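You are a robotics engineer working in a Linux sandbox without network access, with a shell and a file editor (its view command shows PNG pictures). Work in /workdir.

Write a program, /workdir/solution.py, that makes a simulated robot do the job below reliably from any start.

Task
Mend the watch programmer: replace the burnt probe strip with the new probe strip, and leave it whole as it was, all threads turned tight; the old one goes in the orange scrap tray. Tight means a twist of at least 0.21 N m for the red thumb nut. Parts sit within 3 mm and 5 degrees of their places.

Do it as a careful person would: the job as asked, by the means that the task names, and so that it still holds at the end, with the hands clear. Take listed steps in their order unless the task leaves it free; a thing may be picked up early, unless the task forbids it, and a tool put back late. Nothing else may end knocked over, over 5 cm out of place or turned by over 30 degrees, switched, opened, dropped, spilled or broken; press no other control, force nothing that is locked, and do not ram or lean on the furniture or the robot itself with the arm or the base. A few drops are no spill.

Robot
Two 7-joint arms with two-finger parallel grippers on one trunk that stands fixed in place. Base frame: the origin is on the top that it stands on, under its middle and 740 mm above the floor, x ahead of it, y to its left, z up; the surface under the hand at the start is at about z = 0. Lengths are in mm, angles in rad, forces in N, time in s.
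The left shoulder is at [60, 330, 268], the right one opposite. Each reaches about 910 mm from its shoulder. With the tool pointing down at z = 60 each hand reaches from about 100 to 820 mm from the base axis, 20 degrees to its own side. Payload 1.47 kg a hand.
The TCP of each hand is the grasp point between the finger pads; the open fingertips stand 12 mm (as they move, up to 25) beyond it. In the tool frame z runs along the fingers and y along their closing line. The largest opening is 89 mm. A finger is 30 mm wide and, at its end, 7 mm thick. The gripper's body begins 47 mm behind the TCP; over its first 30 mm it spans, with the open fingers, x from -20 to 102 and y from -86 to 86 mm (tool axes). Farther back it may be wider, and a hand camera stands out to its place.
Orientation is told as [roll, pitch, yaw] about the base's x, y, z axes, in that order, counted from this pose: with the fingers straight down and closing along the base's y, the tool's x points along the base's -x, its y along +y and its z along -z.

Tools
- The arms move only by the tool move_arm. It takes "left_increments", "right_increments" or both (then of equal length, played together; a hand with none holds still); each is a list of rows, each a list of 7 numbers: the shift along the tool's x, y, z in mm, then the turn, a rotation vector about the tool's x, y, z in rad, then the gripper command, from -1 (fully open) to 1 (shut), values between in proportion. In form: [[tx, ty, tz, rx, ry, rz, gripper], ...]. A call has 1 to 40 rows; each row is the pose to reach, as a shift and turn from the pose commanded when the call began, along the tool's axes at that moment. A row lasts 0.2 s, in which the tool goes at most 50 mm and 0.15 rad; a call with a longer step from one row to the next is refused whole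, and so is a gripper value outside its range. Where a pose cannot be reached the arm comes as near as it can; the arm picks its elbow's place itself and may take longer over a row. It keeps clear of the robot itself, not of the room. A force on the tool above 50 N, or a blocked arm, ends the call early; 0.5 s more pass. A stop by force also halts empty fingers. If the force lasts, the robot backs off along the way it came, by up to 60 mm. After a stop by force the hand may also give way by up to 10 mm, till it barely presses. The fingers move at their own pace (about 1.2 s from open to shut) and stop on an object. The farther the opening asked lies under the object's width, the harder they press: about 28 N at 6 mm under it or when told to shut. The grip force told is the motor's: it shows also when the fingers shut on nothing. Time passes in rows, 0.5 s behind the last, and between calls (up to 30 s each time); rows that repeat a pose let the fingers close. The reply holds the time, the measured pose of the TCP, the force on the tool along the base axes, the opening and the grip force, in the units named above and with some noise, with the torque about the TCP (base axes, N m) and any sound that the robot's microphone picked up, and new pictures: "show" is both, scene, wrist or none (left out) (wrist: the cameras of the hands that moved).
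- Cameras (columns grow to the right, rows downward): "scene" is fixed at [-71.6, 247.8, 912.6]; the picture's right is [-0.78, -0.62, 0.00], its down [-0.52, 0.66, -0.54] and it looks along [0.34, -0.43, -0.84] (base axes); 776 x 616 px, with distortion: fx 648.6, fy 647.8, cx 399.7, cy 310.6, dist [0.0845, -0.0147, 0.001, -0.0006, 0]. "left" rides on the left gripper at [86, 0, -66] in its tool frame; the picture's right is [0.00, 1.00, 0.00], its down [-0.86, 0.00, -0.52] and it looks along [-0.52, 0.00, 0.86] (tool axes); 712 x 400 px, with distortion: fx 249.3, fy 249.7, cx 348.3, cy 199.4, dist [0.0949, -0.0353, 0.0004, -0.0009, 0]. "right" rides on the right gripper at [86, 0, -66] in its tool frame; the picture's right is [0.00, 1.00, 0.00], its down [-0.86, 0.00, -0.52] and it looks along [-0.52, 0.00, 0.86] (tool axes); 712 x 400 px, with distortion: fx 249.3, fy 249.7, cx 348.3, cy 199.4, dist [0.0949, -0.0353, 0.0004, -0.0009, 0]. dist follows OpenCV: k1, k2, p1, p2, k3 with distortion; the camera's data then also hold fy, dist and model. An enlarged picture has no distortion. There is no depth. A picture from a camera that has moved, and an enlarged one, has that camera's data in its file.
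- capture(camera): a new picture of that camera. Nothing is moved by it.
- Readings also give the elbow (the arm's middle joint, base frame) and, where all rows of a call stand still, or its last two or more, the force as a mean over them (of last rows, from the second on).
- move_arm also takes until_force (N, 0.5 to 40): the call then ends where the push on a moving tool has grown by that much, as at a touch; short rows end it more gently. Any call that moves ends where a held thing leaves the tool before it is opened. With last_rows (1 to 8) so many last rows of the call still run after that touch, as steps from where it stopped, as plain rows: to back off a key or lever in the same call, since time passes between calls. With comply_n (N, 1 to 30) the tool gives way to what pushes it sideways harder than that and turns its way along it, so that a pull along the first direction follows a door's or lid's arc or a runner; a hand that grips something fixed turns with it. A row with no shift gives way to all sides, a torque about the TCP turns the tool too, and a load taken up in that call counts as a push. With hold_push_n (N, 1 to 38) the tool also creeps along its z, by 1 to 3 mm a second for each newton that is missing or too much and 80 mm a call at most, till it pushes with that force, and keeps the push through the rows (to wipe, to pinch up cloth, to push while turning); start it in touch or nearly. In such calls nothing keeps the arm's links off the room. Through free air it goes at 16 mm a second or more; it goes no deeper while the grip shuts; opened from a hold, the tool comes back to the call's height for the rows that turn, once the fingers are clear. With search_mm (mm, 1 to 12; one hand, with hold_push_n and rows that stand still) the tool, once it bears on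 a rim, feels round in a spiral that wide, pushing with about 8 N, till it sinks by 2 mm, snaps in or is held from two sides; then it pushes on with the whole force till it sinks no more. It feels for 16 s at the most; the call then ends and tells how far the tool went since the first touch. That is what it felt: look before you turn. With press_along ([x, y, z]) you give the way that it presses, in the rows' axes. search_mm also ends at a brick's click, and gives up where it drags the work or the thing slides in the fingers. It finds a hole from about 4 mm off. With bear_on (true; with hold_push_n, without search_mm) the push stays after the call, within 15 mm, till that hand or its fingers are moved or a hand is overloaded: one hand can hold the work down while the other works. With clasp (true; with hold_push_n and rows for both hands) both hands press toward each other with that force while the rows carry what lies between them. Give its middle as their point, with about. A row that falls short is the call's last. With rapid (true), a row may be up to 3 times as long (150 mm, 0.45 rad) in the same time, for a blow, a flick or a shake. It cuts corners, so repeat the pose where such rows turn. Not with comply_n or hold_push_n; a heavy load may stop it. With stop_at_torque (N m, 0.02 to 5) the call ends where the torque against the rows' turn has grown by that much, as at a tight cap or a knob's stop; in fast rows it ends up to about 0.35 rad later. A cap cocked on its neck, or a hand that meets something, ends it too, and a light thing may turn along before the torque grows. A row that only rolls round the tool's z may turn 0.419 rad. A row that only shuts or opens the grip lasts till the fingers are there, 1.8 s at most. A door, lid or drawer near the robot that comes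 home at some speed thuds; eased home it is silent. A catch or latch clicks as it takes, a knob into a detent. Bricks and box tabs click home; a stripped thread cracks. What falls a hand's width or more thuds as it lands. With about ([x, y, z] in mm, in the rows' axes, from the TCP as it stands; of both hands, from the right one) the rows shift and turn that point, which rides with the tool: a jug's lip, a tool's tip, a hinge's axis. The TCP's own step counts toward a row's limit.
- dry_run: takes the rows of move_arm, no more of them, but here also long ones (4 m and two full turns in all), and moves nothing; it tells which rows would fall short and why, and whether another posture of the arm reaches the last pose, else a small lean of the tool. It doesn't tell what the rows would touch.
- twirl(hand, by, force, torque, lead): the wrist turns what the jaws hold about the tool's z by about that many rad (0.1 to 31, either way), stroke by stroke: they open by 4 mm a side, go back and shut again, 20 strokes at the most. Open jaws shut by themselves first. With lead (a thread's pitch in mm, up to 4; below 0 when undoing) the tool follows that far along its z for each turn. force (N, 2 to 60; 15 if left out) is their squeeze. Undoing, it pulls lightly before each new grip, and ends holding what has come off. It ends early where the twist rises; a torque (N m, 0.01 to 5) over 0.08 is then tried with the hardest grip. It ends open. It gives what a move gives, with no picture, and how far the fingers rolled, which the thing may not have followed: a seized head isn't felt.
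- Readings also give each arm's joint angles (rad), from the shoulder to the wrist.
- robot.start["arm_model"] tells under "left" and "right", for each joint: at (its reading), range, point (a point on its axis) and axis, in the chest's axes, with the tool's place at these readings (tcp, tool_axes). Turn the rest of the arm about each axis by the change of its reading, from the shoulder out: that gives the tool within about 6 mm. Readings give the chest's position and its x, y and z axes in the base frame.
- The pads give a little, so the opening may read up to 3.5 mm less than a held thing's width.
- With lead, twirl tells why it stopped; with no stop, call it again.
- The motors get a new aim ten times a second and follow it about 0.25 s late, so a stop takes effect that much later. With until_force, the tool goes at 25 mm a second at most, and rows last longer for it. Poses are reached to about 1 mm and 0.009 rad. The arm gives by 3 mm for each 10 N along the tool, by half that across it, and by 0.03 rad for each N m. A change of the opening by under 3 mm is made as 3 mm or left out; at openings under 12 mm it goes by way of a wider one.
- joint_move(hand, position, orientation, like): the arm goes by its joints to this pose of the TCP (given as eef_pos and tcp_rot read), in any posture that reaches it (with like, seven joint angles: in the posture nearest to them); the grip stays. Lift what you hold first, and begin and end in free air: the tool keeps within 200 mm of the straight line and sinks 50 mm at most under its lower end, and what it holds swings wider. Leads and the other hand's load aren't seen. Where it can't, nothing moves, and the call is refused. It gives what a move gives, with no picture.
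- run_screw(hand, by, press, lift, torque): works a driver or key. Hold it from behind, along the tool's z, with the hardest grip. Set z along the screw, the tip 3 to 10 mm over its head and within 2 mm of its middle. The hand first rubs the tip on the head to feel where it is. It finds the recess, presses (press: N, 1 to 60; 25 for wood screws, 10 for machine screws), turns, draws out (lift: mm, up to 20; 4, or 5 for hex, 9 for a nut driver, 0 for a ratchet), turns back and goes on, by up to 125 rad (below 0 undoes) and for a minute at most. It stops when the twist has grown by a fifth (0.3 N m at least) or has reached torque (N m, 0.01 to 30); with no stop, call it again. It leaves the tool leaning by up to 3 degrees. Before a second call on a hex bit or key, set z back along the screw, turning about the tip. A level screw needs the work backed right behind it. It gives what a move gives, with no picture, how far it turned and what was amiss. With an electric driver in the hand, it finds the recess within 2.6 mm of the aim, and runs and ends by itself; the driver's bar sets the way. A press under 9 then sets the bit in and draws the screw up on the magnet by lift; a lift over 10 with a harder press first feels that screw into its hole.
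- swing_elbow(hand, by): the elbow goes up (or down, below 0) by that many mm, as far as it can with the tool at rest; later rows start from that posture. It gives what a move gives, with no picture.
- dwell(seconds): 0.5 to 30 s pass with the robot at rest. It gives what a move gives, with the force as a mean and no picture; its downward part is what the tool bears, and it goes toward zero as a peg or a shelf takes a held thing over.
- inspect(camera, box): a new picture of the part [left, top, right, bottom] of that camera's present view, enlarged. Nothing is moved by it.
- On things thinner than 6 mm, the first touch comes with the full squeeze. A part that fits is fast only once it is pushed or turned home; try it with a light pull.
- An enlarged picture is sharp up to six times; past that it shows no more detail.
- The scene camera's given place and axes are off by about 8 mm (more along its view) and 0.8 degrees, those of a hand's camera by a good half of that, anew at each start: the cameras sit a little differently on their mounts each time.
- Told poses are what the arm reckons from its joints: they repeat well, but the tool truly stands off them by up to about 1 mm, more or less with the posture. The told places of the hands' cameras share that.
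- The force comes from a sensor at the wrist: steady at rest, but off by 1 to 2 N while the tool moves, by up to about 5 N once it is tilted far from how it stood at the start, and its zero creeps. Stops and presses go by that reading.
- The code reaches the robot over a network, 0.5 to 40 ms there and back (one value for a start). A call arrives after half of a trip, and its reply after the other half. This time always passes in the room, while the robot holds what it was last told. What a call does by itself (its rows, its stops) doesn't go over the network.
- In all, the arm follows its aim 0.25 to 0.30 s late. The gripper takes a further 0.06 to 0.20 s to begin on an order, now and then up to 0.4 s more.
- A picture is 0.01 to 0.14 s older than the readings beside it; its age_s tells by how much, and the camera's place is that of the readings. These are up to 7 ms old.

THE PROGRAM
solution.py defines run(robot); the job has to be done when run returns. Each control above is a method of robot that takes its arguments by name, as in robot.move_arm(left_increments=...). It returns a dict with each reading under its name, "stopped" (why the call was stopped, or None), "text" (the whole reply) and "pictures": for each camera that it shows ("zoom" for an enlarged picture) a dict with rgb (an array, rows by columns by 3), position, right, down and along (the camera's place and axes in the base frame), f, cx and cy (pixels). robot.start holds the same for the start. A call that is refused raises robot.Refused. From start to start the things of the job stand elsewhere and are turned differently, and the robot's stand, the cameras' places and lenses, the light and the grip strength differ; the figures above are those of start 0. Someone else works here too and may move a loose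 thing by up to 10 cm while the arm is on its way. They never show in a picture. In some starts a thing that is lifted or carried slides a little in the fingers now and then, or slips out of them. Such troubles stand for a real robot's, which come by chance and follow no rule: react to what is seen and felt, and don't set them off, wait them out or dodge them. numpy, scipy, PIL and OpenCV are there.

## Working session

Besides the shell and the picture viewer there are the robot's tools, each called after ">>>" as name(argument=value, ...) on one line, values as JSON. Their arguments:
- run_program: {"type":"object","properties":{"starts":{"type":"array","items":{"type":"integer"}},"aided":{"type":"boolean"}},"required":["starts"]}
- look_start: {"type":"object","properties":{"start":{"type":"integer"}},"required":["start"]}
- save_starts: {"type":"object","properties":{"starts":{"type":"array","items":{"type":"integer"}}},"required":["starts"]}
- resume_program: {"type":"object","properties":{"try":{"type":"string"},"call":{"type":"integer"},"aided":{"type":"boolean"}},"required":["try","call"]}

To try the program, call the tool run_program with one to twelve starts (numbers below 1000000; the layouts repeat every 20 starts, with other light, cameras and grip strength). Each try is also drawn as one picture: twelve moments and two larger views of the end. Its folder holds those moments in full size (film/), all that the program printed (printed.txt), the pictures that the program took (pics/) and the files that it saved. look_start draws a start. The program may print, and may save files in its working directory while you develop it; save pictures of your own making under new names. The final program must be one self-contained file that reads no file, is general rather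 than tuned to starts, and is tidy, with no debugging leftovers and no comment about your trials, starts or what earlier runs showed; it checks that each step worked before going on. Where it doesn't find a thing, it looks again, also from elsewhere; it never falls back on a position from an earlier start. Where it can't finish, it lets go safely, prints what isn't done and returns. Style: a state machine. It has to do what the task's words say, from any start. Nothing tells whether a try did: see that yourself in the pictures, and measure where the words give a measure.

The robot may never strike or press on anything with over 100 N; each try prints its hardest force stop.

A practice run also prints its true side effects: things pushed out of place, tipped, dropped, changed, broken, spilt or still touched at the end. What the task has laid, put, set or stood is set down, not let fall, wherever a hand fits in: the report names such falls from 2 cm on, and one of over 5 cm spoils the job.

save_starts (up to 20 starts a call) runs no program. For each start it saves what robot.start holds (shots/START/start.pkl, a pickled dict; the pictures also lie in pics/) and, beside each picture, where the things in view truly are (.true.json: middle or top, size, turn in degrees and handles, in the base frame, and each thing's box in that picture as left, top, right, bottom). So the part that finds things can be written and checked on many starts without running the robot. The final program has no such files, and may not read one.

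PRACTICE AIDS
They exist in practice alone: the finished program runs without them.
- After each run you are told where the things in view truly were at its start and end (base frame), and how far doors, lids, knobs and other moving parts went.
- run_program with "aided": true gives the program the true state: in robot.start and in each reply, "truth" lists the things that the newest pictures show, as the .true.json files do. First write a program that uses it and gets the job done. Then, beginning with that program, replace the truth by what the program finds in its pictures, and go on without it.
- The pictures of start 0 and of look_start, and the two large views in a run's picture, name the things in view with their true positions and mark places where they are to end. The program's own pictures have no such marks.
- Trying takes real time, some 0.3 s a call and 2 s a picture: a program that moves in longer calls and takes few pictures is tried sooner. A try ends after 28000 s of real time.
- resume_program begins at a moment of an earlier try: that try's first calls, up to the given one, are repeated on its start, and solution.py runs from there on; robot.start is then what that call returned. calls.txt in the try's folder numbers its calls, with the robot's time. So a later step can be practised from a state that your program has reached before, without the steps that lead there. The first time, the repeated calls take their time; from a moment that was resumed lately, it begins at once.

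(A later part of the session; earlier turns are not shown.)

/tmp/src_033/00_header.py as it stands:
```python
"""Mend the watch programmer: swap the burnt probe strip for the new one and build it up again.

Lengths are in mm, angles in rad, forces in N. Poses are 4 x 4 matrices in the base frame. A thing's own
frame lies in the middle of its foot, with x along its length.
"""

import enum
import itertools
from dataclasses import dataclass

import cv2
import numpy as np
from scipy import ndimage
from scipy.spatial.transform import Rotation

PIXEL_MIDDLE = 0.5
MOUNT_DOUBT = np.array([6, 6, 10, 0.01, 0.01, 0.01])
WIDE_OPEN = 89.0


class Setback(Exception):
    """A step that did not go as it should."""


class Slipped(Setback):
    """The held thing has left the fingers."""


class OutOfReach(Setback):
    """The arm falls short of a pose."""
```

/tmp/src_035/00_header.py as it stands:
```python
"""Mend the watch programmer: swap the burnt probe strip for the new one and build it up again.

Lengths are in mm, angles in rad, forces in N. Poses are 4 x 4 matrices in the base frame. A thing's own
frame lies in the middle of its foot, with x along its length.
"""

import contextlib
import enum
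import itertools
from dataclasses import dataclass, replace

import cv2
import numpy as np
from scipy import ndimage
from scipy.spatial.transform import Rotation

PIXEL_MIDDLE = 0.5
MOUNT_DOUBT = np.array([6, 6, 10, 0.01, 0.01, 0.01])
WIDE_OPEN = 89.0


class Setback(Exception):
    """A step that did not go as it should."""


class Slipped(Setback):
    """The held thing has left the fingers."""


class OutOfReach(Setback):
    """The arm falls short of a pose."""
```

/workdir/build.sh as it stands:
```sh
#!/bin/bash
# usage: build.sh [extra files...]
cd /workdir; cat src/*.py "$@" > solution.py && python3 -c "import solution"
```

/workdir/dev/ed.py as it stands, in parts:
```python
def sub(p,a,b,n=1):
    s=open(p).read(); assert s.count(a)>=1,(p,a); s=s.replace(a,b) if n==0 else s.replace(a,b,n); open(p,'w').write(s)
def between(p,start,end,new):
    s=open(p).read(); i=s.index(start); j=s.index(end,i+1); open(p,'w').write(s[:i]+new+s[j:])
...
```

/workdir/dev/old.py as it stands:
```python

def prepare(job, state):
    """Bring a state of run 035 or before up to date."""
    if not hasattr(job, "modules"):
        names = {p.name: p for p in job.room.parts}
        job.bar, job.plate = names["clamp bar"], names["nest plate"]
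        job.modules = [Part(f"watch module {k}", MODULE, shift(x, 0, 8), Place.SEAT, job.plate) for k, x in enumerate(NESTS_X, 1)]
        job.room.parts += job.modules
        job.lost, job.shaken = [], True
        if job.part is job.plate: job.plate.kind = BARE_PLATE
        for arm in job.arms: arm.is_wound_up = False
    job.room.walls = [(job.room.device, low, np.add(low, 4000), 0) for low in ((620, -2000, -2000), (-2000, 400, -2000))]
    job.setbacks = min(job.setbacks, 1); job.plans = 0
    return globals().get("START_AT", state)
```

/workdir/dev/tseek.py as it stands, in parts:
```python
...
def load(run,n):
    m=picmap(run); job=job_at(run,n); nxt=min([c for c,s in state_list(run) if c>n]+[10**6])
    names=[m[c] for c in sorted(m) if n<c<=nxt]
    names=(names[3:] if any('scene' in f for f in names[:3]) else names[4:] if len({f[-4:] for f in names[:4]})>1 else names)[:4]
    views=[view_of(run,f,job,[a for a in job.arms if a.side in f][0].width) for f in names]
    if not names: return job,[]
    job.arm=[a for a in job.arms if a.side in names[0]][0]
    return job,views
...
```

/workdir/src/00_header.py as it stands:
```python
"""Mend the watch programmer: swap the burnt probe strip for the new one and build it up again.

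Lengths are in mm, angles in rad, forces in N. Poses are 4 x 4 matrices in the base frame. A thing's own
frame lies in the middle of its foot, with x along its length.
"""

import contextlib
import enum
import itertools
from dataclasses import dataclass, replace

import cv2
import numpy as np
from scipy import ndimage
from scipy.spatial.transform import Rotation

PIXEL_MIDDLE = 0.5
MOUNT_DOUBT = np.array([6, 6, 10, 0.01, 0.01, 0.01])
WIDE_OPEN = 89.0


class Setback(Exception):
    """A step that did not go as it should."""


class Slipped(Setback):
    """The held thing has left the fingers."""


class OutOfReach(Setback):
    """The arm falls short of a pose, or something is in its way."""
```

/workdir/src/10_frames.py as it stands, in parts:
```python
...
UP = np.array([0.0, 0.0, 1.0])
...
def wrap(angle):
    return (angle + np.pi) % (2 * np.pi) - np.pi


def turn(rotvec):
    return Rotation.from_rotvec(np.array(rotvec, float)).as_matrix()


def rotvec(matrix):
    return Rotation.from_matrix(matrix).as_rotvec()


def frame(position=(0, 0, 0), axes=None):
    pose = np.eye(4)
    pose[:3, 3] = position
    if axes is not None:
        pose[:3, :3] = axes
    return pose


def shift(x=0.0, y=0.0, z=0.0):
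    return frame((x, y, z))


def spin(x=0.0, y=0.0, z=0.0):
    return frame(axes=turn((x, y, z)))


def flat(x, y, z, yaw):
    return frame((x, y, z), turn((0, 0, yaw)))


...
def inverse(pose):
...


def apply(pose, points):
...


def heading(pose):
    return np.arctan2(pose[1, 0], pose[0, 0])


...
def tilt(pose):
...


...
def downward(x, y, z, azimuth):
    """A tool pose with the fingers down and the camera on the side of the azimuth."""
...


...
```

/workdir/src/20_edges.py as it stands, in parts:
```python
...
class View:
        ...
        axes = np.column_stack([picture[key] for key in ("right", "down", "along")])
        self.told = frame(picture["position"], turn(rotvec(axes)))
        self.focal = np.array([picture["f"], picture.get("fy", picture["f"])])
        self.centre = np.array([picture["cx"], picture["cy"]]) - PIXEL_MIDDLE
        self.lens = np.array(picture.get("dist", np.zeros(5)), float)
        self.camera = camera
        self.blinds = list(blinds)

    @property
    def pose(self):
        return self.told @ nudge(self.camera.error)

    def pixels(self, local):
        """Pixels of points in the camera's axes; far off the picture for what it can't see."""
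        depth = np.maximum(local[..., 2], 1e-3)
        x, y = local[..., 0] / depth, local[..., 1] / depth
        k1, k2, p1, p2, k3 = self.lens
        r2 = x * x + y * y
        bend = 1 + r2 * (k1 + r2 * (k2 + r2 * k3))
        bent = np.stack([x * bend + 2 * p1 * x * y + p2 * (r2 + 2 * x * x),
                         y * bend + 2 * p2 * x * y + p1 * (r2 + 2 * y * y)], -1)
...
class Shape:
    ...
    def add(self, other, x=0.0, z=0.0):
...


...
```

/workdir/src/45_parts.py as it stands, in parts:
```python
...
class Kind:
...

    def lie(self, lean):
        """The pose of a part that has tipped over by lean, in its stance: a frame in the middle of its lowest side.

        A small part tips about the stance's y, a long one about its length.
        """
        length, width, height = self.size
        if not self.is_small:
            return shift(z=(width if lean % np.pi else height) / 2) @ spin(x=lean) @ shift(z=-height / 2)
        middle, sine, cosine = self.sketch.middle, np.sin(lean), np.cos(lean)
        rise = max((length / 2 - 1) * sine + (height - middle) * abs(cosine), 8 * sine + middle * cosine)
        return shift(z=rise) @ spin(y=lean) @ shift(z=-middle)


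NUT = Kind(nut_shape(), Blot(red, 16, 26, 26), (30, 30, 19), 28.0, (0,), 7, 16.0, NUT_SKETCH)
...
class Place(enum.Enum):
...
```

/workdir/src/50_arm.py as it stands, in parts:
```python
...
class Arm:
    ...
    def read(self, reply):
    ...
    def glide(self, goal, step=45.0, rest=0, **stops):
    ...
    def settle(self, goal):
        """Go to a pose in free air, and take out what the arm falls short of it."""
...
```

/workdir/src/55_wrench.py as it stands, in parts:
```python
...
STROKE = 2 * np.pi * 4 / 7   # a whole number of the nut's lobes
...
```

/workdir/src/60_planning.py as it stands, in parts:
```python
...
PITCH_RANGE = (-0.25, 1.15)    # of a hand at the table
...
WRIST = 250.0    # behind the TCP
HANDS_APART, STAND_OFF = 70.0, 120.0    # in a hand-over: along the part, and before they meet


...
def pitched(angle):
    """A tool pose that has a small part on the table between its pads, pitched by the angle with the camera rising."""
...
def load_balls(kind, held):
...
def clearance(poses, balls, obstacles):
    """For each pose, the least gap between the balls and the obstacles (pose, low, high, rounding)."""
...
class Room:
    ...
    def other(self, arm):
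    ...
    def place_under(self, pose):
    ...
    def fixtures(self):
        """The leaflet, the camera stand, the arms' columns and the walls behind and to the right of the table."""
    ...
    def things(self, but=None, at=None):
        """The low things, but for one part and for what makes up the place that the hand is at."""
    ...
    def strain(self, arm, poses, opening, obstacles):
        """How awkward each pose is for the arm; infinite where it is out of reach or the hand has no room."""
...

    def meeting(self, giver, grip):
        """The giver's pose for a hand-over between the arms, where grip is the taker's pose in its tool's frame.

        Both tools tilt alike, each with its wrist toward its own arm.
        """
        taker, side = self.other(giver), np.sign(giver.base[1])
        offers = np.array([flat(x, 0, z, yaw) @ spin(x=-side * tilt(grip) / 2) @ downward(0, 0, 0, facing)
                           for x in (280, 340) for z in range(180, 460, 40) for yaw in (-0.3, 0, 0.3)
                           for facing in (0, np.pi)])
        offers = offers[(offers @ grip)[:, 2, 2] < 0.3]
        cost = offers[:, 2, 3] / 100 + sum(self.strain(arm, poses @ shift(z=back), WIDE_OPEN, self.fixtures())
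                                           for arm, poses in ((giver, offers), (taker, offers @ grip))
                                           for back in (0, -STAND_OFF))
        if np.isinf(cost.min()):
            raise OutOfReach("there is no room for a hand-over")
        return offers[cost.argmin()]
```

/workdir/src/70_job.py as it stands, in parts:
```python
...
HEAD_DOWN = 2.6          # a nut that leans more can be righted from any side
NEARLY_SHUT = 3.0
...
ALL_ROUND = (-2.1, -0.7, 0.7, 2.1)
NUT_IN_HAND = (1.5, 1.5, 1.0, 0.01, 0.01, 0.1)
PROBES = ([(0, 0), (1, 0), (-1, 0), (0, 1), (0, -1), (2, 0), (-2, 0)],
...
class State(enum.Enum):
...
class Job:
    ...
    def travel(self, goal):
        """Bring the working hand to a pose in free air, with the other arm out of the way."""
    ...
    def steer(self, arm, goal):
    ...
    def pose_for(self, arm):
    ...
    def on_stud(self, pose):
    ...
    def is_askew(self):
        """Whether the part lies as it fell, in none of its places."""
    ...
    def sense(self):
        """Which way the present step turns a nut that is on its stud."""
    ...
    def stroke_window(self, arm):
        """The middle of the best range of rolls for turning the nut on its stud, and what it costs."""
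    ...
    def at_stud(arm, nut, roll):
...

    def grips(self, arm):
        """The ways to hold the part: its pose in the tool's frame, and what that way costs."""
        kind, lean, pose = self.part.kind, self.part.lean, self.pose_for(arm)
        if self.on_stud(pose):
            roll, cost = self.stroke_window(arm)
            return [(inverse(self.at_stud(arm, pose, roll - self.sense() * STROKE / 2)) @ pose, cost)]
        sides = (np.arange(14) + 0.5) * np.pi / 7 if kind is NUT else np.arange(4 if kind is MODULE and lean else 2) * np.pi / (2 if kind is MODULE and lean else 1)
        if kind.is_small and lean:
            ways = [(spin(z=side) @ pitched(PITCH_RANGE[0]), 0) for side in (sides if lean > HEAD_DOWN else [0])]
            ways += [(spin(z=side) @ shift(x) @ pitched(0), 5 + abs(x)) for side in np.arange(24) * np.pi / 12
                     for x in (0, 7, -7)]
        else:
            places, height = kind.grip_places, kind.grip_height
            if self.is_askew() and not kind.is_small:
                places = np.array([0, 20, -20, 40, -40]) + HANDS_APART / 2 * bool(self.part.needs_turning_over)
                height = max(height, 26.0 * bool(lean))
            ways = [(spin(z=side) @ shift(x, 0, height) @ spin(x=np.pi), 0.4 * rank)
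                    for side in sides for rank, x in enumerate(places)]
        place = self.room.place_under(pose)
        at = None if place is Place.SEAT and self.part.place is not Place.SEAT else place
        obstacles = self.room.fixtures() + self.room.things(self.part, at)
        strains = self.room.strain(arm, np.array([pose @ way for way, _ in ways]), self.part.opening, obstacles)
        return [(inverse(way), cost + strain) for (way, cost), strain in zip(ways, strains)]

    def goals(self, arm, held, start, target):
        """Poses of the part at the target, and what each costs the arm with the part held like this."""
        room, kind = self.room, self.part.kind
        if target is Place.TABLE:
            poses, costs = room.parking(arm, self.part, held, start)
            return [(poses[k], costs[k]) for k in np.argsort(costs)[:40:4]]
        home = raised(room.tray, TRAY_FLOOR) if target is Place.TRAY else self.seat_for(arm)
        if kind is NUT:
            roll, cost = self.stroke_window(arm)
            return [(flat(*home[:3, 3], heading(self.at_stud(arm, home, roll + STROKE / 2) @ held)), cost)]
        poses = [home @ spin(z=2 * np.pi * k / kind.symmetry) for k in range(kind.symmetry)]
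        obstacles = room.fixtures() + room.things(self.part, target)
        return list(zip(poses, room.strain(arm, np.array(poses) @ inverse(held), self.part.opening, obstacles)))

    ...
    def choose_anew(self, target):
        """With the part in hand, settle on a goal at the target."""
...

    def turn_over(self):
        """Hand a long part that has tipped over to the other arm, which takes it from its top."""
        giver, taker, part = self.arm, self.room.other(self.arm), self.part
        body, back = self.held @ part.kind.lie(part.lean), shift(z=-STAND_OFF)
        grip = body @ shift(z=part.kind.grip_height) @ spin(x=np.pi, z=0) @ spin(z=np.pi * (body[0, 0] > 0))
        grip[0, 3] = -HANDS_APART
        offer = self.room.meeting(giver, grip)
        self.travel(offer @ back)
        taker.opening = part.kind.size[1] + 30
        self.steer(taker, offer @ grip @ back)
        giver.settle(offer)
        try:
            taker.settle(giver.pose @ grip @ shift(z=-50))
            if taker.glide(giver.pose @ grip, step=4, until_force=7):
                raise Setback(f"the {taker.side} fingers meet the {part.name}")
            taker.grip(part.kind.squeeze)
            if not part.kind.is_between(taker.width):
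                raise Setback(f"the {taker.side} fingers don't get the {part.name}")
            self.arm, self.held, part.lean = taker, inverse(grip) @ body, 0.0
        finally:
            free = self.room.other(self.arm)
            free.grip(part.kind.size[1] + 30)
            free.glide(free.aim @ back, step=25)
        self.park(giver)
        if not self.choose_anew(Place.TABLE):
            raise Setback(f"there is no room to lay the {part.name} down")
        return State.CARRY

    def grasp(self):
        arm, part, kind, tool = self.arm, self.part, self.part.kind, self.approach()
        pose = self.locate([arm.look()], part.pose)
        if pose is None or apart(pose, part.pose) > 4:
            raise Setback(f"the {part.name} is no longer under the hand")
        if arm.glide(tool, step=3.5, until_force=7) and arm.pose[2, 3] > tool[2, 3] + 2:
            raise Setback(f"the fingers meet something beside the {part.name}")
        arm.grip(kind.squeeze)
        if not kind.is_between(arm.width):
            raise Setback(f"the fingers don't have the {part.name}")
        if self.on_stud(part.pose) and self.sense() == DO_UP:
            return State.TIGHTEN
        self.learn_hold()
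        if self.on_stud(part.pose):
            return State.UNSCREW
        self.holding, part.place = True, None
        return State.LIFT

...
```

```bash
cd /workdir && ls runs/040_start2 | head; cat dev/debug.py | head -120; cat dev/res.sh; grep -n "forearm" -r runs/040_start2/*.txt | head
```

```text
calls.txt
film
film.png
log.txt
pics
printed.txt
solution.py
states.pkl


# ======== development wrapper
import pickle, io, time
np.set_printoptions(precision=2, suppress=True, linewidth=200)
RESUME = None
BIG = {}
STOP = None
class Counting:
    def __init__(s, r): s.__dict__.update(r=r, n=0, clock=0, truth=[], last=None)
    def __getattr__(s, k):
        v = getattr(s.r, k)
        if k in ("start", "Refused"): return v
        def f(**kw):
            s.n += 1
            rep = v(**kw); s.clock = rep.get("clock", s.clock)
            if rep.get("truth"):
                for t in rep["truth"]:
                    if t["name"] in ("leaflet", "orange scrap tray") and "centre" in t:
                        o = s.__dict__.setdefault("was", {}).get(t["name"], t["centre"]); s.was[t["name"]] = t["centre"]
                        if np.linalg.norm(np.subtract(o, t["centre"])) > 3: print("   !! MOVED", s.n, t["name"], o, t["centre"])
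                s.truth = rep["truth"]
            t = rep.get("text", "")
            for l in t.split("\n"):
                if "sound" in l or "out of reach" in l or ("fall short" in l): print("   !!", s.n, l[:170])
            if rep.get("stopped") and "as was asked" not in rep["stopped"]: print("   !!", s.n, rep["stopped"][:150])
            return rep
        return f
_fit = fit
def fit(kind, guess, views, spans, freedom):
    p, sh = _fit(kind, guess, views, spans, freedom)
    d = inverse(guess) @ p
    print("   fit %.2f" % sh, d[:3, 3].round(1), (1000 * rotvec(d[:3, :3])).round().astype(int), "at", p[:3, 3].round(1))
    return p, sh
_cal = calibrate
def calibrate(views, guess, camera):
    p, sh = _cal(views, guess, camera)
    print("   cal %.2f n=%d" % (sh, len(views)), camera.error[:3], (1000 * camera.error[3:]).round(), p[:2, 3], "%.4f" % heading(p))
    return p, sh
_tighten = Wrench.turn
def _turn(self, angle, step=0.4, **stops):
    r0 = self.arm.roll(self.arm.aim); s = _tighten(self, angle, step, **stops)
    LOG.append(f"{self.arm.roll(self.arm.aim) - r0:.2f}:{self.arm.torque[2]:.2f}:{np.linalg.norm(self.arm.force[:2]):.0f}" if abs(angle) > 0.06 else f"{self.arm.torque[2]:.2f}")
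    return s
LOG = []
Wrench.turn = _turn
_ch = Job.check_hold
def _check(self):
    h0 = self.held.copy()
    try: _ch(self)
    finally:
        d = inverse(h0) @ self.held; p = self.arm.pose @ self.held
        c = apply(p, (0, 0, {BAR: 9, PLATE: 5.7, STRIP: 10, BURNT_STRIP: 10, NUT: 9.5, MODULE: 5.5, BARE_PLATE: 5.7}[self.part.kind]))
        t = true_of(self, tname(self.part), c)
        s = f"   hold d {d[:3, 3].round(1)} {(1000 * rotvec(d[:3, :3])).round().astype(int)}"
        if t: s += f" | true-est {((np.array(t['centre']) - c) @ self.arm.pose[:3, :3]).round(1)} span {t['foot_top_z'][1] - t['foot_top_z'][0]:.0f} est tilt {1000 * tilt(p):.0f}"
        print(s)
Job.check_hold = _check
KINDS = dict(NUT=NUT, BAR=BAR, PLATE=PLATE, STRIP=STRIP, BURNT_STRIP=BURNT_STRIP, MODULE=MODULE, BARE_PLATE=BARE_PLATE)
def run(robot):
    import sys, traceback
    out = sys.stdout; sys.stdout = open("log.txt", "w", buffering=1)
    try: _run(robot)
    except Exception: traceback.print_exc(file=sys.stdout)
    finally:
        sys.stdout.close(); sys.stdout = out
        L = [l.strip()[:110] for l in open("log.txt") if any(k in l for k in ("Setback", "MOVED", "Error", "SUMMARY"))]
        print("\n".join(L[-2:]))
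def _run(robot):
    R = Counting(robot)
    class P(pickle.Pickler):
        def persistent_id(s, o):
            if o is R: return "R"
            if isinstance(o, Kind): return [k for k, v in KINDS.items() if v is o][0]
            if isinstance(o, enum.Enum): return type(o).__name__ + "." + o.name
            if isinstance(o, View): return "None"
            if isinstance(o, Chart): return "Chart()"
            if isinstance(o, np.ndarray) and o.size > 20000:
                BIG.setdefault(hash(o.tobytes()), o); return f"BIG[{hash(o.tobytes())}]"
            if isinstance(o, type) and o.__module__ == Job.__module__: return o.__name__
    class U(pickle.Unpickler):
        def persistent_load(s, k): return R if k == "R" else eval(k)
    saved = {-1: BIG}
    if RESUME:
        found = []
        for name, call in RESUME:
            old = pickle.load(open(f"/workdir/runs/{name}/states.pkl", "rb")); BIG.update(old.get(-1, {}))
            job, state = U(io.BytesIO(old[call])).load(); del old
            miss = sum(np.linalg.norm(a.pose[:3, 3] - robot.start[a.side + "_eef_pos"]) for a in job.arms)
            found.append((miss, name, call, job, state))
        miss, name, R.n, job, state = min(found, key=lambda f: f[0]); del found
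        print("resumed", name, R.n, "miss", round(miss, 1))
        if "prepare" in globals(): state = prepare(job, state) or state
    else:
        job, state = Job(R), State.SURVEY
    try:
        while state is not State.END:
            b = io.BytesIO(); P(b).dump((job, state)); saved[R.n] = b.getvalue()
            extra = ""
            if state is State.SIGHT:
                extra = f"{job.arm.side} tool {inverse(job.held)[:2, 3].round()} roll {job.arm.roll(job.pose_for(job.arm) @ inverse(job.held)):.1f} -> {job.target.name} {job.goal[:2, 3].round()} {np.degrees(heading(job.goal)):.0f} roll {job.arm.roll(job.goal @ inverse(job.held)):.1f}"
            if state not in (State.NEXT, State.PLAN): print(f"[{R.n} {R.clock:.0f}s] {state.name} {job.part.name if job.part and state is State.SIGHT else ''} {extra}")
            if STOP and STOP(job, state): break
            state = job.advance(state)
            if LOG: print("   turns", " ".join(LOG)); LOG.clear()
        print("SUMMARY calls", R.n, "clock", round(R.clock), "MB", __import__("resource").getrusage(0).ru_maxrss // 1000, "left", [str(s) for s in job.steps][:1])
    finally:
        pickle.dump(saved, open("states.pkl", "wb"))
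def tname(part): return "watch module" if part.carrier else part.name.replace("left ", "").replace("right ", "")
def true_of(job, name, near):
    c=[t for t in job.robot.truth if name in t["name"] and "centre" in t]
    return min(c,key=lambda t:np.linalg.norm(np.array(t["centre"])-near)) if c else None
#!/bin/bash
# dev/res.sh "RUN:CALL RUN:CALL" [python lines...]: build for a resume; cuts down the state files for that
cd /workdir; python3 - "$1" > /tmp/res.py <<'PY'
import sys,pickle,os
out=[]
for a in sys.argv[1].split():
    r,c=a.split(':'); c=int(c); d=f'/workdir/runs/cut/{r}_{c}'
    if not os.path.exists(d+'/states.pkl'):
        os.makedirs(d,exist_ok=True); s=pickle.load(open(f'/workdir/runs/{r}/states.pkl','rb'))
        pickle.dump({-1:s.get(-1,{}),c:s[c]},open(d+'/states.pkl','wb'))
    out.append((f'cut/{r}_{c}',c))
print('RESUME=%r'%out)
PY
shift; for l in "$@"; do echo "$l" >> /tmp/res.py; done
echo "DROP_CHANCE=0" > /tmp/nodrop.py
./build.sh dev/debug.py dev/drop.py /tmp/nodrop.py dev/old.py /tmp/res.py
runs/040_start2/log.txt:27:   !! 210 stopped in row 24 (right hand): the arm was blocked (forearm on something outside); the commanded pose is now the measured one
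runs/040_start2/log.txt:28:   !! 211 stopped in row 2 (right hand): the arm was blocked (forearm on something outside); the commanded pose is now the measured one
runs/040_start2/log.txt:29:Setback in TURN_OVER: stopped in row 2 (right hand): the arm was blocked (forearm on something outside); the commanded pose is now the measured one
runs/040_start2/log.txt:34:   !! 213 stopped in row 9 (right hand): the arm was blocked (forearm on something outside); the commanded pose is now the measured one
runs/040_start2/log.txt:35:Setback in TURN_OVER: stopped in row 9 (right hand): the arm was blocked (forearm on something outside); the commanded pose is now the measured one
runs/040_start2/log.txt:40:   !! 216 stopped in row 9 (right hand): the arm was blocked (forearm on something outside); the commanded pose is now the measured one
runs/040_start2/log.txt:41:   !! 217 stopped in row 2 (right hand): the arm was blocked (forearm on something outside); the commanded pose is now the measured one
runs/040_start2/log.txt:42:Setback in TURN_OVER: stopped in row 2 (right hand): the arm was blocked (forearm on something outside); the commanded pose is now the measured one
runs/040_start2/log.txt:47:   !! 219 stopped in row 9 (right hand): the arm was blocked (forearm on something outside); the commanded pose is now the measured one
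runs/040_start2/log.txt:48:Setback in TURN_OVER: stopped in row 9 (right hand): the arm was blocked (forearm on something outside); the commanded pose is now the measured one
```

```bash
cd /workdir && cat dev/ed.py dev/old.py dev/drop.py dev/dr.sh dev/sm.sh; cat runs/040_start2/log.txt | cut -c1-200 | head -40
```

```text
def sub(p,a,b,n=1):
    s=open(p).read(); assert s.count(a)>=1,(p,a); s=s.replace(a,b) if n==0 else s.replace(a,b,n); open(p,'w').write(s)
def between(p,start,end,new):
    s=open(p).read(); i=s.index(start); j=s.index(end,i+1); open(p,'w').write(s[:i]+new+s[j:])
J='/workdir/src/70_job.py'; A='/workdir/src/50_arm.py'; W='/workdir/src/55_wrench.py'; G='/workdir/src/60_planning.py'; P='/workdir/src/45_parts.py'; S='/workdir/src/30_shapes.py'; C='/workdir/src/40_colours.py'; E='/workdir/src/20_edges.py'; F='/workdir/src/10_frames.py'; H='/workdir/src/00_header.py'; D='/workdir/dev/debug.py'

def prepare(job, state):
    """Bring a state of run 035 or before up to date."""
    if not hasattr(job, "modules"):
        names = {p.name: p for p in job.room.parts}
        job.bar, job.plate = names["clamp bar"], names["nest plate"]
        job.modules = [Part(f"watch module {k}", MODULE, shift(x, 0, 8), Place.SEAT, job.plate) for k, x in enumerate(NESTS_X, 1)]
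        job.room.parts += job.modules
        job.lost, job.shaken = [], True
        if job.part is job.plate: job.plate.kind = BARE_PLATE
        for arm in job.arms: arm.is_wound_up = False
    job.room.walls = [(job.room.device, low, np.add(low, 4000), 0) for low in ((620, -2000, -2000), (-2000, 400, -2000))]
    job.setbacks = min(job.setbacks, 1); job.plans = 0
    return globals().get("START_AT", state)

# ---- practice only: let go of the part somewhere on a carry, to exercise the recovery
import random
DROP_CHANCE = 0.4
DROP_ONLY = None
_follow, _travel, _examine = Arm.follow, Job.travel, Job.examine
_armed = {}
def travel(self, goal):
    if "rng" not in _armed: _armed.update(rng=random.Random(int(abs(self.room.device[0, 3] * 1e4)) + SEED), seen=set())
    key = len(self.steps)
    if self.holding and self.clarity and key not in _armed["seen"] and sys._getframe(1).f_code.co_name in ("bring",):
        _armed["seen"].add(key)
        if _armed["rng"].random() < DROP_CHANCE and (DROP_ONLY is None or self.part.kind in DROP_ONLY): _armed["job"] = self
    _travel(self, goal)
def follow(self, poses, openings=None, **stops):
    job = _armed.pop("job", None)
    if job is None: return _follow(self, poses, openings, **stops)
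    k = _armed["rng"].randrange(len(poses) - 1)
    _follow(self, poses[:k + 2], ([self.opening] * k + [self.width + 8] * 2))
    print("SUMMARY drop", job.part.name, "to", job.target.name, "row", k, "of", len(poses), "foot", (inverse(job.room.device) @ poses[k] @ job.held)[:3, 3].round())
    raise Slipped("let go")
def examine(self, centre, first=True):
    ok = _examine(self, centre, first)
    if not first: return ok
    p = self.part; c = apply(p.pose @ p.kind.lie(p.lean), (0, 0, p.kind.size[2] / 2))
    t = true_of(self, tname(p), c)
    print("SUMMARY exam", ok, p.place and p.place.name, "lean %.1f tilt %.2f" % (p.lean, tilt(p.pose)), c.round(), t and (t["centre"], t["tilt"]))
    return ok
import sys
SEED = 0
Arm.follow, Job.travel, Job.examine = follow, travel, examine
#!/bin/bash
# drop summary
for d in /workdir/runs/$1_start${2:-*}; do echo "== $(basename $d)"; grep -E "Setback|MOVED|Traceback|Error|SUMMARY|left the tool|passed its limit" $d/log.txt | grep -v "let go" | sed 's/SUMMARY //; s/Setback in /! /; s/thumb nut/nut/g; s/probe //g; s/\. / /g; s/\.\]/]/g; s/\.0\b//g; s/  */ /g' | cut -c1-105 | uniq -c | sed 's/^ *1 //' | head -${3:-24}; done
#!/bin/bash
# summary of runs: dev/sm.sh 027
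for d in /workdir/runs/$1_start*; do echo "== $(basename $d)"; grep -E "Setback|MOVED|sound|Traceback|Error|SUMMARY|left the tool|passed its limit|doesn't look" $d/log.txt | cut -c1-${2:-130} | head -${3:-14}; done
resumed cut/035_start2_188 188 miss 0.9
[188 0s] FIND  
   fit 0.38 [1.5 1.6 2.5] [-64  10   2] at [381.8  94.1  68.5]
   fit 0.74 [0.3 0.5 0.2] [ 8  1 -2] at [260.4  42.6  -5.5]
   fit 0.77 [ 0.3 -0.5  0.2] [-9 -3  1] at [260.3  42.6  18.9]
   fit 0.67 [-1.5  0.6 -2. ] [  7 -53 -16] at [260.6  43.2  -5. ]
   fit 0.73 [ 0.2 -0.8  0.2] [-126   52   13] at [260.4  42.7  18.9]
   fit 0.61 [-0.7  0.1  0.4] [10 46 19] at [260.9  43.3  -4.3]
   fit 0.65 [-0.2 -0.1  0.2] [ -1 -48 -20] at [260.9  42.8  20. ]
   fit 0.33 [-2.3  2.6  0.6] [ 56   0 -16] at [278.8  49.    5. ]
   fit 0.27 [-0.8 -0.2  0.8] [19  1 -5] at [266.5  57.6   9.2]
   fit 0.39 [-3.9 -1.9 -0.1] [23 -8 45] at [278.7  59.2   0.7]
   fit 0.33 [-1.7  0.2  0.1] [-20   3  -9] at [253.9  61.8  -0.9]
   fit 0.33 [ 3.  -3.9 -0.3] [-53   8  20] at [285.6  81.1  16.4]
   fit 0.28 [ 2.   3.2 -0.4] [67 10  8] at [259.3  71.7  19.8]
   fit 0.42 [-0.  -1.2 -0.2] [0 2 8] at [368.7  86.4  59.7]
   fit 0.41 [2.5 0.4 1.5] [-30  -5  -4] at [345.3  83.1  53.3]
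   way 207 0.8 [260.52  42.57   0.92] 91 0.01 3.1
   way 178 0.8 [260.42  42.5    0.9 ] 91 0.01 3.1
   way 113 0.8 [260.9   43.13   2.05] 91 0.02 3.1
SUMMARY exam True None lean 3.1 tilt 0.00 [261.  43.   9.] ([260.0, 42.0, 9.0], 180)
[199 438s] SIGHT clamp bar right tool [35. -0.] roll 0.5 -> TABLE [128.  56.] 90 roll 0.2
[203 477s] PICK_UP  
[208 482s] LIFT  
   hold d [0. 0. 0.] [0 0 0] | true-est [-0.4 -0.5  0. ] span 18 est tilt 2
[209 483s] TURN_OVER  
   !! 210 stopped in row 24 (right hand): the arm was blocked (forearm on something outside); the commanded pose is now the measured one
   !! 211 stopped in row 2 (right hand): the arm was blocked (forearm on something outside); the commanded pose is now the measured one
Setback in TURN_OVER: stopped in row 2 (right hand): the arm was blocked (forearm on something outside); the commanded pose is now the measured one
[211 489s] RECOVER  
[211 489s] LIFT  
   hold d [0. 0. 0.] [0 0 0] | true-est [-0.4  0.7 -0.4] span 27 est tilt 383
[212 490s] TURN_OVER  
   !! 213 stopped in row 9 (right hand): the arm was blocked (forearm on something outside); the commanded pose is now the measured one
Setback in TURN_OVER: stopped in row 9 (right hand): the arm was blocked (forearm on something outside); the commanded pose is now the measured one
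[214 493s] RECOVER  
[214 493s] LIFT  
   hold d [0. 0. 0.] [0 0 0] | true-est [-0.6  0.9  0.4] span 27 est tilt 384
[215 494s] TURN_OVER  
   !! 216 stopped in row 9 (right hand): the arm was blocked (forearm on something outside); the commanded pose is now the measured one
```

```bash
cd /workdir && ls shots | head -30; cat > dev/ik.py <<'EOF'
import pickle, numpy as np, glob
exec(open('/workdir/src/00_header.py').read()); exec(open('/workdir/src/10_frames.py').read())
from scipy.optimize import least_squares
st=pickle.load(open(sorted(glob.glob('/workdir/shots/*/start.pkl'))[0],'rb'))
def fk(side,q):
    m=st['arm_model'][side]; T=np.eye(4); pts=[]
    for a,p,ax,qq in zip(m['at'],m['point'],m['axis'],q):
        pts.append(apply(T,p)+st['chest position'])
        T=T@shift(*p)@frame(axes=turn(np.array(ax)*(qq-a)))@shift(*-np.array(p))
    return shift(*st['chest position'])@T@frame(m['tcp'],np.array(m['tool_axes']).T), pts
def ik(side,goal,q0):
    def r(x):
        q=np.r_[x[:2],0,x[2:]]; d=inverse(goal)@fk(side,q)[0]
        return np.r_[d[:3,3],200*rotvec(d[:3,:3])]
    s=least_squares(r,np.r_[q0[:2],q0[3:]]); return np.r_[s.x[:2],0,s.x[2:]], s.cost
if __name__=='__main__':
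    np.set_printoptions(precision=2,suppress=True,linewidth=200)
    for side in ('left','right'):
        m=st['arm_model'][side]; print(side, m['axis'][0], fk(side,st[side+'_joint angles'])[0].round(2), st[side+'_eef_pos'], st[side+'_tcp_rot'])
    for yaw in np.radians([-90,-60,-30,0,30,60]):
      for x in (340,420):
        out=[]
        for side,s,facing in (('right',-1,0),('left',1,np.pi)):
            g=flat(x,0,200,yaw)@shift(35*-s)@spin(x=-s*np.pi/4)@downward(0,0,0,facing)
            m=st['arm_model'][side]; base=np.add(m['point'][0],st['chest position'])[:2]; mir=np.sign(m['axis'][0][2])
            w=apply(g,(0,0,-250)); b=np.arctan2(*(w[:2]-base)[::-1]); roll=wrap(heading(g)-b)
            q,c=ik(side,g,[mir*b,0,0,2,0,1.2,-mir*roll]); out.append(f"{side} {q} c{c:.0f} roll {roll:.2f}")
        print(round(np.degrees(yaw)),x,' | '.join(out))
EOF
python3 dev/ik.py
```

```text
0
1
10
11
12
13
14
15
16
17
18
19
2
3
4
5
6
7
8
9
left [0.0, 0.0, -1.0] [[ -1.     0.    -0.   389.92]
 [  0.     1.    -0.   -31.95]
 [  0.    -0.    -1.   314.41]
 [  0.     0.     0.     1.  ]] [390.1, -31.9, 314.0] [0.0, 0.0, 0.0]
right [0.0, 0.0, 1.0] [[  -1.      0.      0.    354.14]
 [   0.      1.     -0.   -419.96]
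 [  -0.     -0.     -1.    324.2 ]
 [   0.      0.      0.      1.  ]] [354.0, -420.2, 323.6] [0.0, -0.002, 0.0]
-90 340 right [ 1.07 -0.36  0.    2.66 -1.12  0.76  3.46] c0 roll -2.80 | left [0.57 0.34 0.   1.75 0.4  1.73 2.06] c0 roll 2.14
-90 420 right [ 0.84 -0.2   0.    2.52 -1.22  0.59  3.39] c0 roll -2.59 | left [0.49 0.59 0.   1.38 0.36 1.88 2.05] c0 roll 2.07
-60 340 right [ 0.67 -0.39  0.    2.74 -1.45  0.11  3.12] c0 roll -2.02 | left [0.49 0.09 0.   2.12 0.65 1.45 2.33] c0 roll 2.57
-60 420 right [ 0.51 -0.15  0.    2.5  -1.66 -0.01  3.21] c0 roll -1.80 | left [0.41 0.32 0.   1.81 0.6  1.55 2.32] c0 roll 2.50
-30 340 right [ 0.9  -0.32  0.    2.67  1.5   0.1  -0.03] c0 roll -1.15 | left [ 0.52 -0.19  0.    2.46  0.92  1.1   2.6 ] c0 roll 3.06
-30 420 right [ 0.7  -0.12  0.    2.47  1.42  0.24 -0.1 ] c0 roll -1.01 | left [0.42 0.04 0.   2.21 0.87 1.17 2.57] c0 roll 2.98
0 340 right [ 0.61 -0.2   0.    2.52  1.17  0.68 -0.29] c0 roll -0.45 | left [ 0.77 -0.41  0.    2.71  1.21  0.57 -3.34] c0 roll -2.58
0 420 right [ 0.49  0.02  0.    2.28  1.11  0.77 -0.32] c0 roll -0.37 | left [ 0.6  -0.17  0.    2.49  1.17  0.69 -3.44] c0 roll -2.70
30 340 right [ 0.52  0.03  0.    2.22  0.91  1.11 -0.53] c0 roll 0.07 | left [ 1.18 -0.32  0.    2.66  1.74 -0.09 -3.22] c0 roll -1.74
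30 420 right [ 0.43  0.25  0.    1.94  0.85  1.2  -0.52] c0 roll 0.14 | left [ 0.93 -0.18  0.    2.53  1.55  0.09 -3.2 ] c0 roll -1.94
60 340 right [ 0.56  0.28  0.    1.88  0.68  1.46 -0.74] c0 roll 0.50 | left [ 0.94 -0.31  0.    2.65 -1.38  0.3   0.1 ] c0 roll -0.91
60 420 right [ 0.48  0.51  0.    1.54  0.64  1.59 -0.73] c0 roll 0.57 | left [ 0.73 -0.12  0.    2.48 -1.49  0.15  0.07] c0 roll -1.13
```

```bash
cd /workdir && python3 - <<'EOF'
exec(open('dev/ed.py').read())
between(J,'    def turn_over(self):','    def grasp(self):','''    def turn_over(self):
        """Hand a long part that has tipped over to the other arm, which takes it a quarter turn farther round."""
        giver, taker, part = self.arm, self.room.other(self.arm), self.part
        body = self.held @ part.kind.lie(part.lean)
        along, _, depth = apply(body, part.kind.size[2] / 2 * UP)
        grip = shift(HANDS_APART * np.sign(along), 0, depth) @ spin(x=-giver.mirror * np.pi / 2) @ shift(z=-OVERHAND)
        stances = {lean: inverse(grip) @ body @ inverse(part.kind.lie(lean)) for lean in np.arange(-1, 3) * np.pi / 2}
        lean = max(stances, key=lambda each: tilt(stances[each]))
        offer = self.room.meeting(giver, grip, load_balls(part.kind, body), part)
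        self.travel(offer)
        taker.opening = part.kind.breadth(lean) + 22
        try:
            self.steer(taker, offer @ grip @ shift(z=-STAND_OFF))
            taker.settle(giver.pose @ grip @ shift(z=-50))
            if taker.glide(giver.pose @ grip, step=4, until_force=7):
                raise Setback(f"the {taker.side} fingers meet the {part.name}")
            taker.grip(NEARLY_SHUT)
            if not NEARLY_SHUT + 3 < taker.width < part.kind.breadth(lean) + 3:
                raise Setback(f"the {taker.side} fingers don't get the {part.name}")
            self.arm, self.held, part.lean = taker, stances[lean], lean
        finally:
            free = self.room.other(self.arm)
            free.grip(free.width + 22)
            free.glide(free.aim @ shift(z=-STAND_OFF), step=25)
        if not self.choose_anew(Place.TABLE):
            raise Setback(f"there is no room to lay the {part.name} down")
        return State.CARRY

''')
s=open(G).read(); i=s.index('    def meeting(')
open(G,'w').write(s[:i]+'''    def meeting(self, giver, grip, load, part):
        """The giver's pose for a hand-over between the arms, where grip is the taker's pose in its tool's frame.

        Both tools tilt alike, each with its wrist toward its own arm.
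        """
        obstacles = self.fixtures() + self.things(part)
        offers = np.array([flat(x, 0, z, 0) @ spin(x=np.pi + giver.mirror * np.pi / 4)
                           for x in (340, 400, 460) for z in range(100, 400, 40)])
        offers = offers[clearance(offers, load, obstacles) > 30]
        cost = offers[:, 2, 3] / 100 + sum(self.strain(arm, poses @ shift(z=back), WIDE_OPEN, obstacles)
                                           for arm, poses in ((giver, offers), (self.other(giver), offers @ grip))
                                           for back in (0, -STAND_OFF))
        if np.isinf(cost.min()):
            raise OutOfReach("there is no room for a hand-over")
        return offers[cost.argmin()]
''')
sub(G,'''HANDS_APART, STAND_OFF = 70.0, 120.0    # in a hand-over: along the part, and before they meet
''','''HANDS_APART, STAND_OFF = 80.0, 120.0    # in a hand-over: along the part, and before they meet
OVERHAND = 18.0                         # how far the TCP is from the middle of a long part that has tipped over
''')
sub(P,'''    @property
    def opening(self):
        is_on_side = not self.kind.is_small and self.lean % np.pi
        return self.kind.size[2 if is_on_side else 1] + 22
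''','''    @property
    def opening(self):
        return self.kind.breadth(self.lean) + 22
''')
sub(P,'''    def lie(self, lean):''','''    def breadth(self, lean):
        """What the fingers have to span when the part has tipped over by lean."""
        return self.size[2 if lean % np.pi and not self.is_small else 1]

    def lie(self, lean):''')
between(J,'    def grips(self, arm):','    def goals(','''    def grips(self, arm):
        """The ways to hold the part: its pose in the tool's frame, and what that way costs."""
        pose = self.pose_for(arm)
        if self.on_stud(pose):
            roll, cost = self.stroke_window(arm)
            return [(inverse(self.at_stud(arm, pose, roll - self.sense() * STROKE / 2)) @ pose, cost)]
        ways = self.tipped_grips(arm) if self.part.lean else self.upright_grips()
        place = self.room.place_under(pose)
        at = None if place is Place.SEAT and self.part.place is not Place.SEAT else place
        obstacles = self.room.fixtures() + self.room.things(self.part, at)
        strains = self.room.strain(arm, np.array([pose @ way for way, _ in ways]), self.part.opening, obstacles)
        return [(inverse(way), cost + strain) for (way, cost), strain in zip(ways, strains)]

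    def upright_grips(self):
        """The tool's poses on a part that stands on its foot, each with its cost."""
        kind = self.part.kind
        places = SPARE_GRIP_PLACES if self.is_askew() and not kind.is_small else kind.grip_places
        return [(downward(0, 0, kind.grip_height, side) @ shift(x), 0.4 * rank)
                for side in (NUT_SIDES if kind is NUT else (0, np.pi)) for rank, x in enumerate(places)]

    def tipped_grips(self, arm):
        """The same for a part that has tipped over. Best are the grips with which it can be righted."""
        kind, lean = self.part.kind, self.part.lean
        if kind.is_small:
            sides = [0] if lean < HEAD_DOWN else NUT_SIDES if kind is NUT else np.arange(4) * np.pi / 2
            return [(spin(z=side) @ pitched(PITCH_RANGE[0]), 0) for side in sides] + [
                (spin(z=side) @ shift(x) @ pitched(0), 5 + abs(x)) for side in np.arange(24) * np.pi / 12 for x in (0, 7, -7)]
        height = max(apply(kind.lie(lean), kind.size[2] / 2 * UP)[2] + OVERHAND, 26)
        return [(downward(0, 0, height, side) @ shift(x + HANDS_APART / 2), 0.4 * rank + 4 * (faces_away > 0.5))
                for side in (0, np.pi) for faces_away in [arm.mirror * np.sin(lean) * np.cos(side)]
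                for rank, x in enumerate(SPARE_GRIP_PLACES)]

''')
sub(J,'''NUT_IN_HAND =''','''NUT_SIDES = (np.arange(14) + 0.5) * np.pi / 7
SPARE_GRIP_PLACES = (0, 20, -20, 40, -40)
NUT_IN_HAND =''')
sub(D,'''print("   !!", s.n, rep["stopped"][:150])''','''print("   !!", s.n, rep["stopped"][:150], *[(rep[a + "_elbow"], rep[a + "_joint angles"]) for a in ("left", "right") if "blocked" in rep["stopped"] and a in rep["stopped"]])''')
EOF
dev/res.sh "035_start0:205 035_start2:188 035_start5:154 035_start8:159" 'STOP = lambda job, state: state is State.SIGHT and job.part.kind is BURNT_STRIP'; python3 dev/lint.py; python3 - <<'EOF'
import numpy as np
exec(open('/workdir/src/00_header.py').read()); exec(open('/workdir/src/10_frames.py').read())
np.set_printoptions(precision=2,suppress=True)
for mirror in (1,-1):
    o=flat(0,0,0,0)@spin(x=np.pi+mirror*np.pi/4); g=spin(x=-mirror*np.pi/2)
    print(mirror,'giver z',o[:3,2],'taker z',(o@g)[:3,2])
EOF
```

```text
undefined attr start 1000
undefined attr joint_move 1106
undefined attr value 807
undefined attr move_arm 1038
undefined attr Refused 1550
undefined attr dry_run 1115
undefined attr capture 1127
1 giver z [ 0.    0.71 -0.71] taker z [ 0.   -0.71 -0.71]
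-1 giver z [ 0.   -0.71 -0.71] taker z [ 0.    0.71 -0.71]
```

>>> resume_program(try="035_start2", call=188, aided=true)

```text
start 2: the program ran to its end; ended at 790 s after 139 calls; force stops 0; side effects: none; picture: runs/041_start2/film.png
truly, at the start (base frame, mm): new probe strip middle [201.0, 242.0, 10.0], turned 169.0 degrees; nest plate middle [380.0, 95.0, 53.0], turned -90.0 degrees; clamp bar middle [380.0, 95.0, 75.0], turned -90.0 degrees; blue watch module middle [380.0, 170.0, 60.0], turned -90.0 degrees; blue watch module middle [380.0, 120.0, 60.0], turned -90.0 degrees; blue watch module middle [380.0, 70.0, 60.0], turned -90.0 degrees; blue watch module middle [380.0, 20.0, 60.0], turned -90.0 degrees; red thumb nut middle [380.0, 210.0, 93.0], turned -90.0 degrees; red thumb nut middle [380.0, -20.0, 93.0], turned -90.0 degrees; orange scrap tray top [430.0, -225.0, 4.0], turned -90.0 degrees; leaflet middle [609.0, 223.0, 133.0], turned -90.0 degrees; orange scrap tray middle [430.0, -225.0, 17.0], turned -90.0 degrees
truly, at the end (base frame, mm): new probe strip middle [201.0, 242.0, 10.0], turned 169.0 degrees; nest plate middle [224.0, 40.0, 6.0], turned -90.0 degrees; clamp bar middle [128.0, 57.0, 9.0], turned 90.0 degrees; blue watch module middle [223.0, 115.0, 14.0], turned -90.0 degrees; blue watch module middle [224.0, 65.0, 14.0], turned -90.0 degrees; blue watch module middle [225.0, 15.0, 14.0], turned -90.0 degrees; blue watch module middle [225.0, -35.0, 14.0], turned -89.0 degrees; red thumb nut middle [411.0, 364.0, 10.0], turned 92.0 degrees; red thumb nut middle [456.0, 147.0, 10.0], turned -3.0 degrees; burnt probe strip middle [380.0, 95.0, 45.0], turned -90.0 degrees; orange scrap tray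 top [430.0, -225.0, 4.0], turned -90.0 degrees; orange scrap tray middle [430.0, -225.0, 17.0], turned -90.0 degrees; leaflet middle [609.0, 223.0, 133.0], turned -90.0 degrees
SUMMARY exam True TABLE lean 0.0 tilt 0.00 [127.  57.   9.] ([128.0, 57.0, 9.0], 0)
SUMMARY calls 327 clock 790 MB 223 left ['burnt probe strip in the scrap tray']
```

```bash
cd /workdir && grep -v "   fit" runs/041_start2/log.txt | cut -c1-180 | head -70
```

```text
resumed cut/035_start2_188 188 miss 0.9
[188 0s] FIND  
   way 221 0.8 [260.58  42.55   0.84] 91 0.01 3.1
   way 167 0.8 [260.51  42.46   0.97] 91 0.02 3.1
   way 106 0.8 [260.97  43.21   2.1 ] 90 0.02 3.1
SUMMARY exam True None lean 3.1 tilt 0.00 [261.  43.   9.] ([260.0, 42.0, 9.0], 180)
[199 438s] SIGHT clamp bar right tool [40. -0.] roll 0.5 -> TABLE [ 256. -264.] 67 roll 0.7
[203 478s] PICK_UP  
[208 484s] LIFT  
   hold d [0. 0. 0.] [0 0 0] | true-est [-0.4 -0.3 -0.1] span 18 est tilt 1
[209 485s] TURN_OVER  
[219 505s] CARRY  
   hold d [0. 0. 0.] [0 0 0] | true-est [ 0.2  0.6 -5. ] span 25 est tilt 1
[222 516s] LOWER  
   down [-0.2 -0.6 -1.5] [-0.7  0.  -0.1] [ 0.01 -0.09 -0.06]
[226 522s] RELEASE  
[228 525s] FIND  
   !! 236 stopped in row 10 (right hand): the arm was blocked (forearm on something outside); the commanded pose is now the measured one ([-23.1, -425.2, 538.0], [0.752, -0.607, -0
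   !! 238 stopped in row 10 (right hand): the arm was blocked (forearm on something outside); the commanded pose is now the measured one ([-30.1, -422.0, 536.0], [0.702, -0.62, -0.
SUMMARY exam False None lean -1.6 tilt 0.00 [ 272. -200.   12.] ([271.0, -201.0, 12.0], 90)
[239 549s] SEARCH  
   !! 259 stopped in row 7 (right hand): the arm was blocked (forearm on something outside); the commanded pose is now the measured one ([-34.0, -421.0, 535.2], [0.674, -0.627, -0.
   !! 261 stopped in row 10 (right hand): the arm was blocked (forearm on something outside); the commanded pose is now the measured one ([-30.1, -421.1, 536.9], [0.688, -0.614, -0
   way 32 0.8 [ 273.41 -202.07    4.65] 71 0.08 1.6
SUMMARY exam True None lean 1.6 tilt 0.08 [ 274. -201.   17.] ([271.0, -201.0, 12.0], 90)
[262 608s] SIGHT clamp bar right tool [-40.   0.] roll -2.3 -> TABLE [ 288. -280.] 90 roll -1.6
[263 639s] PICK_UP  
[270 646s] LIFT  
   hold d [0. 0. 0.] [0 0 0] | true-est [ 0.1 -0.2  2.3] span 33 est tilt 80
[271 647s] TURN_OVER  
[279 668s] CARRY  
   hold d [0. 0. 0.] [0 0 0] | true-est [ 0.3 -0.1 -1. ] span 21 est tilt 5
[282 679s] LOWER  
   down [-0.2  0.8 -0.8] [-0.2  0.1 -0.3] [ 0.05 -0.02 -0.01]
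[286 684s] RELEASE  
[288 688s] FIND  
   way 84 1.0 [126.65  57.38  -0.06] 89 0.03 0
SUMMARY exam True TABLE lean 0.0 tilt 0.00 [127.  57.   9.] ([128.0, 57.0, 9.0], 0)
Done: clamp bar on the table.
[296 705s] COUNT  
   nest 0.75 [-0.06 -0.23  0.55] [ 0.03  0.02 -0.02]
   nest 0.86 [0.47 0.15 0.89] [ 0.02 -0.   -0.  ]
   nest 0.81 [ 0.29 -0.01  0.7 ] [ 0.01 -0.   -0.  ]
   nest 0.85 [0.5  0.27 0.68] [ 0.01 -0.02  0.01]
[305 757s] SIGHT nest plate left tool [ 0. -0.] roll -0.9 -> TABLE [224.  40.] -90 roll -0.5
   off [[-113.0, -0.6, -0.0], [113.0, -0.2, 0.0]]
[307 766s] GRASP  
   seen 0.92 [-0.14 -0.12 -0.55]
[316 774s] LIFT  
   share 0.94 of 0.92
   hold d [-0.1 -0.  -0. ] [0 0 0] | true-est [ 0.  -0.6  0.2] span 12 est tilt 5
[318 777s] CARRY  
   share 0.93 of 0.92
   hold d [-0.  0.  0.] [0 0 0] | true-est [ 0.1  0.2 -0.5] span 13 est tilt 10
[320 781s] LOWER  
   down [0.4 0.3 0.4] [-0.4  0.2 -2.6] [-0.02 -0.06 -0.01]
[324 787s] RELEASE  
[326 790s] VERIFY  
Done: nest plate on the table.
[327 790s] SIGHT burnt probe strip right tool [ 0. -0.] roll 0.7 -> TRAY [ 428. -224.] -90 roll 1.3
SUMMARY calls 327 clock 790 MB 223 left ['burnt probe strip in the scrap tray']
```

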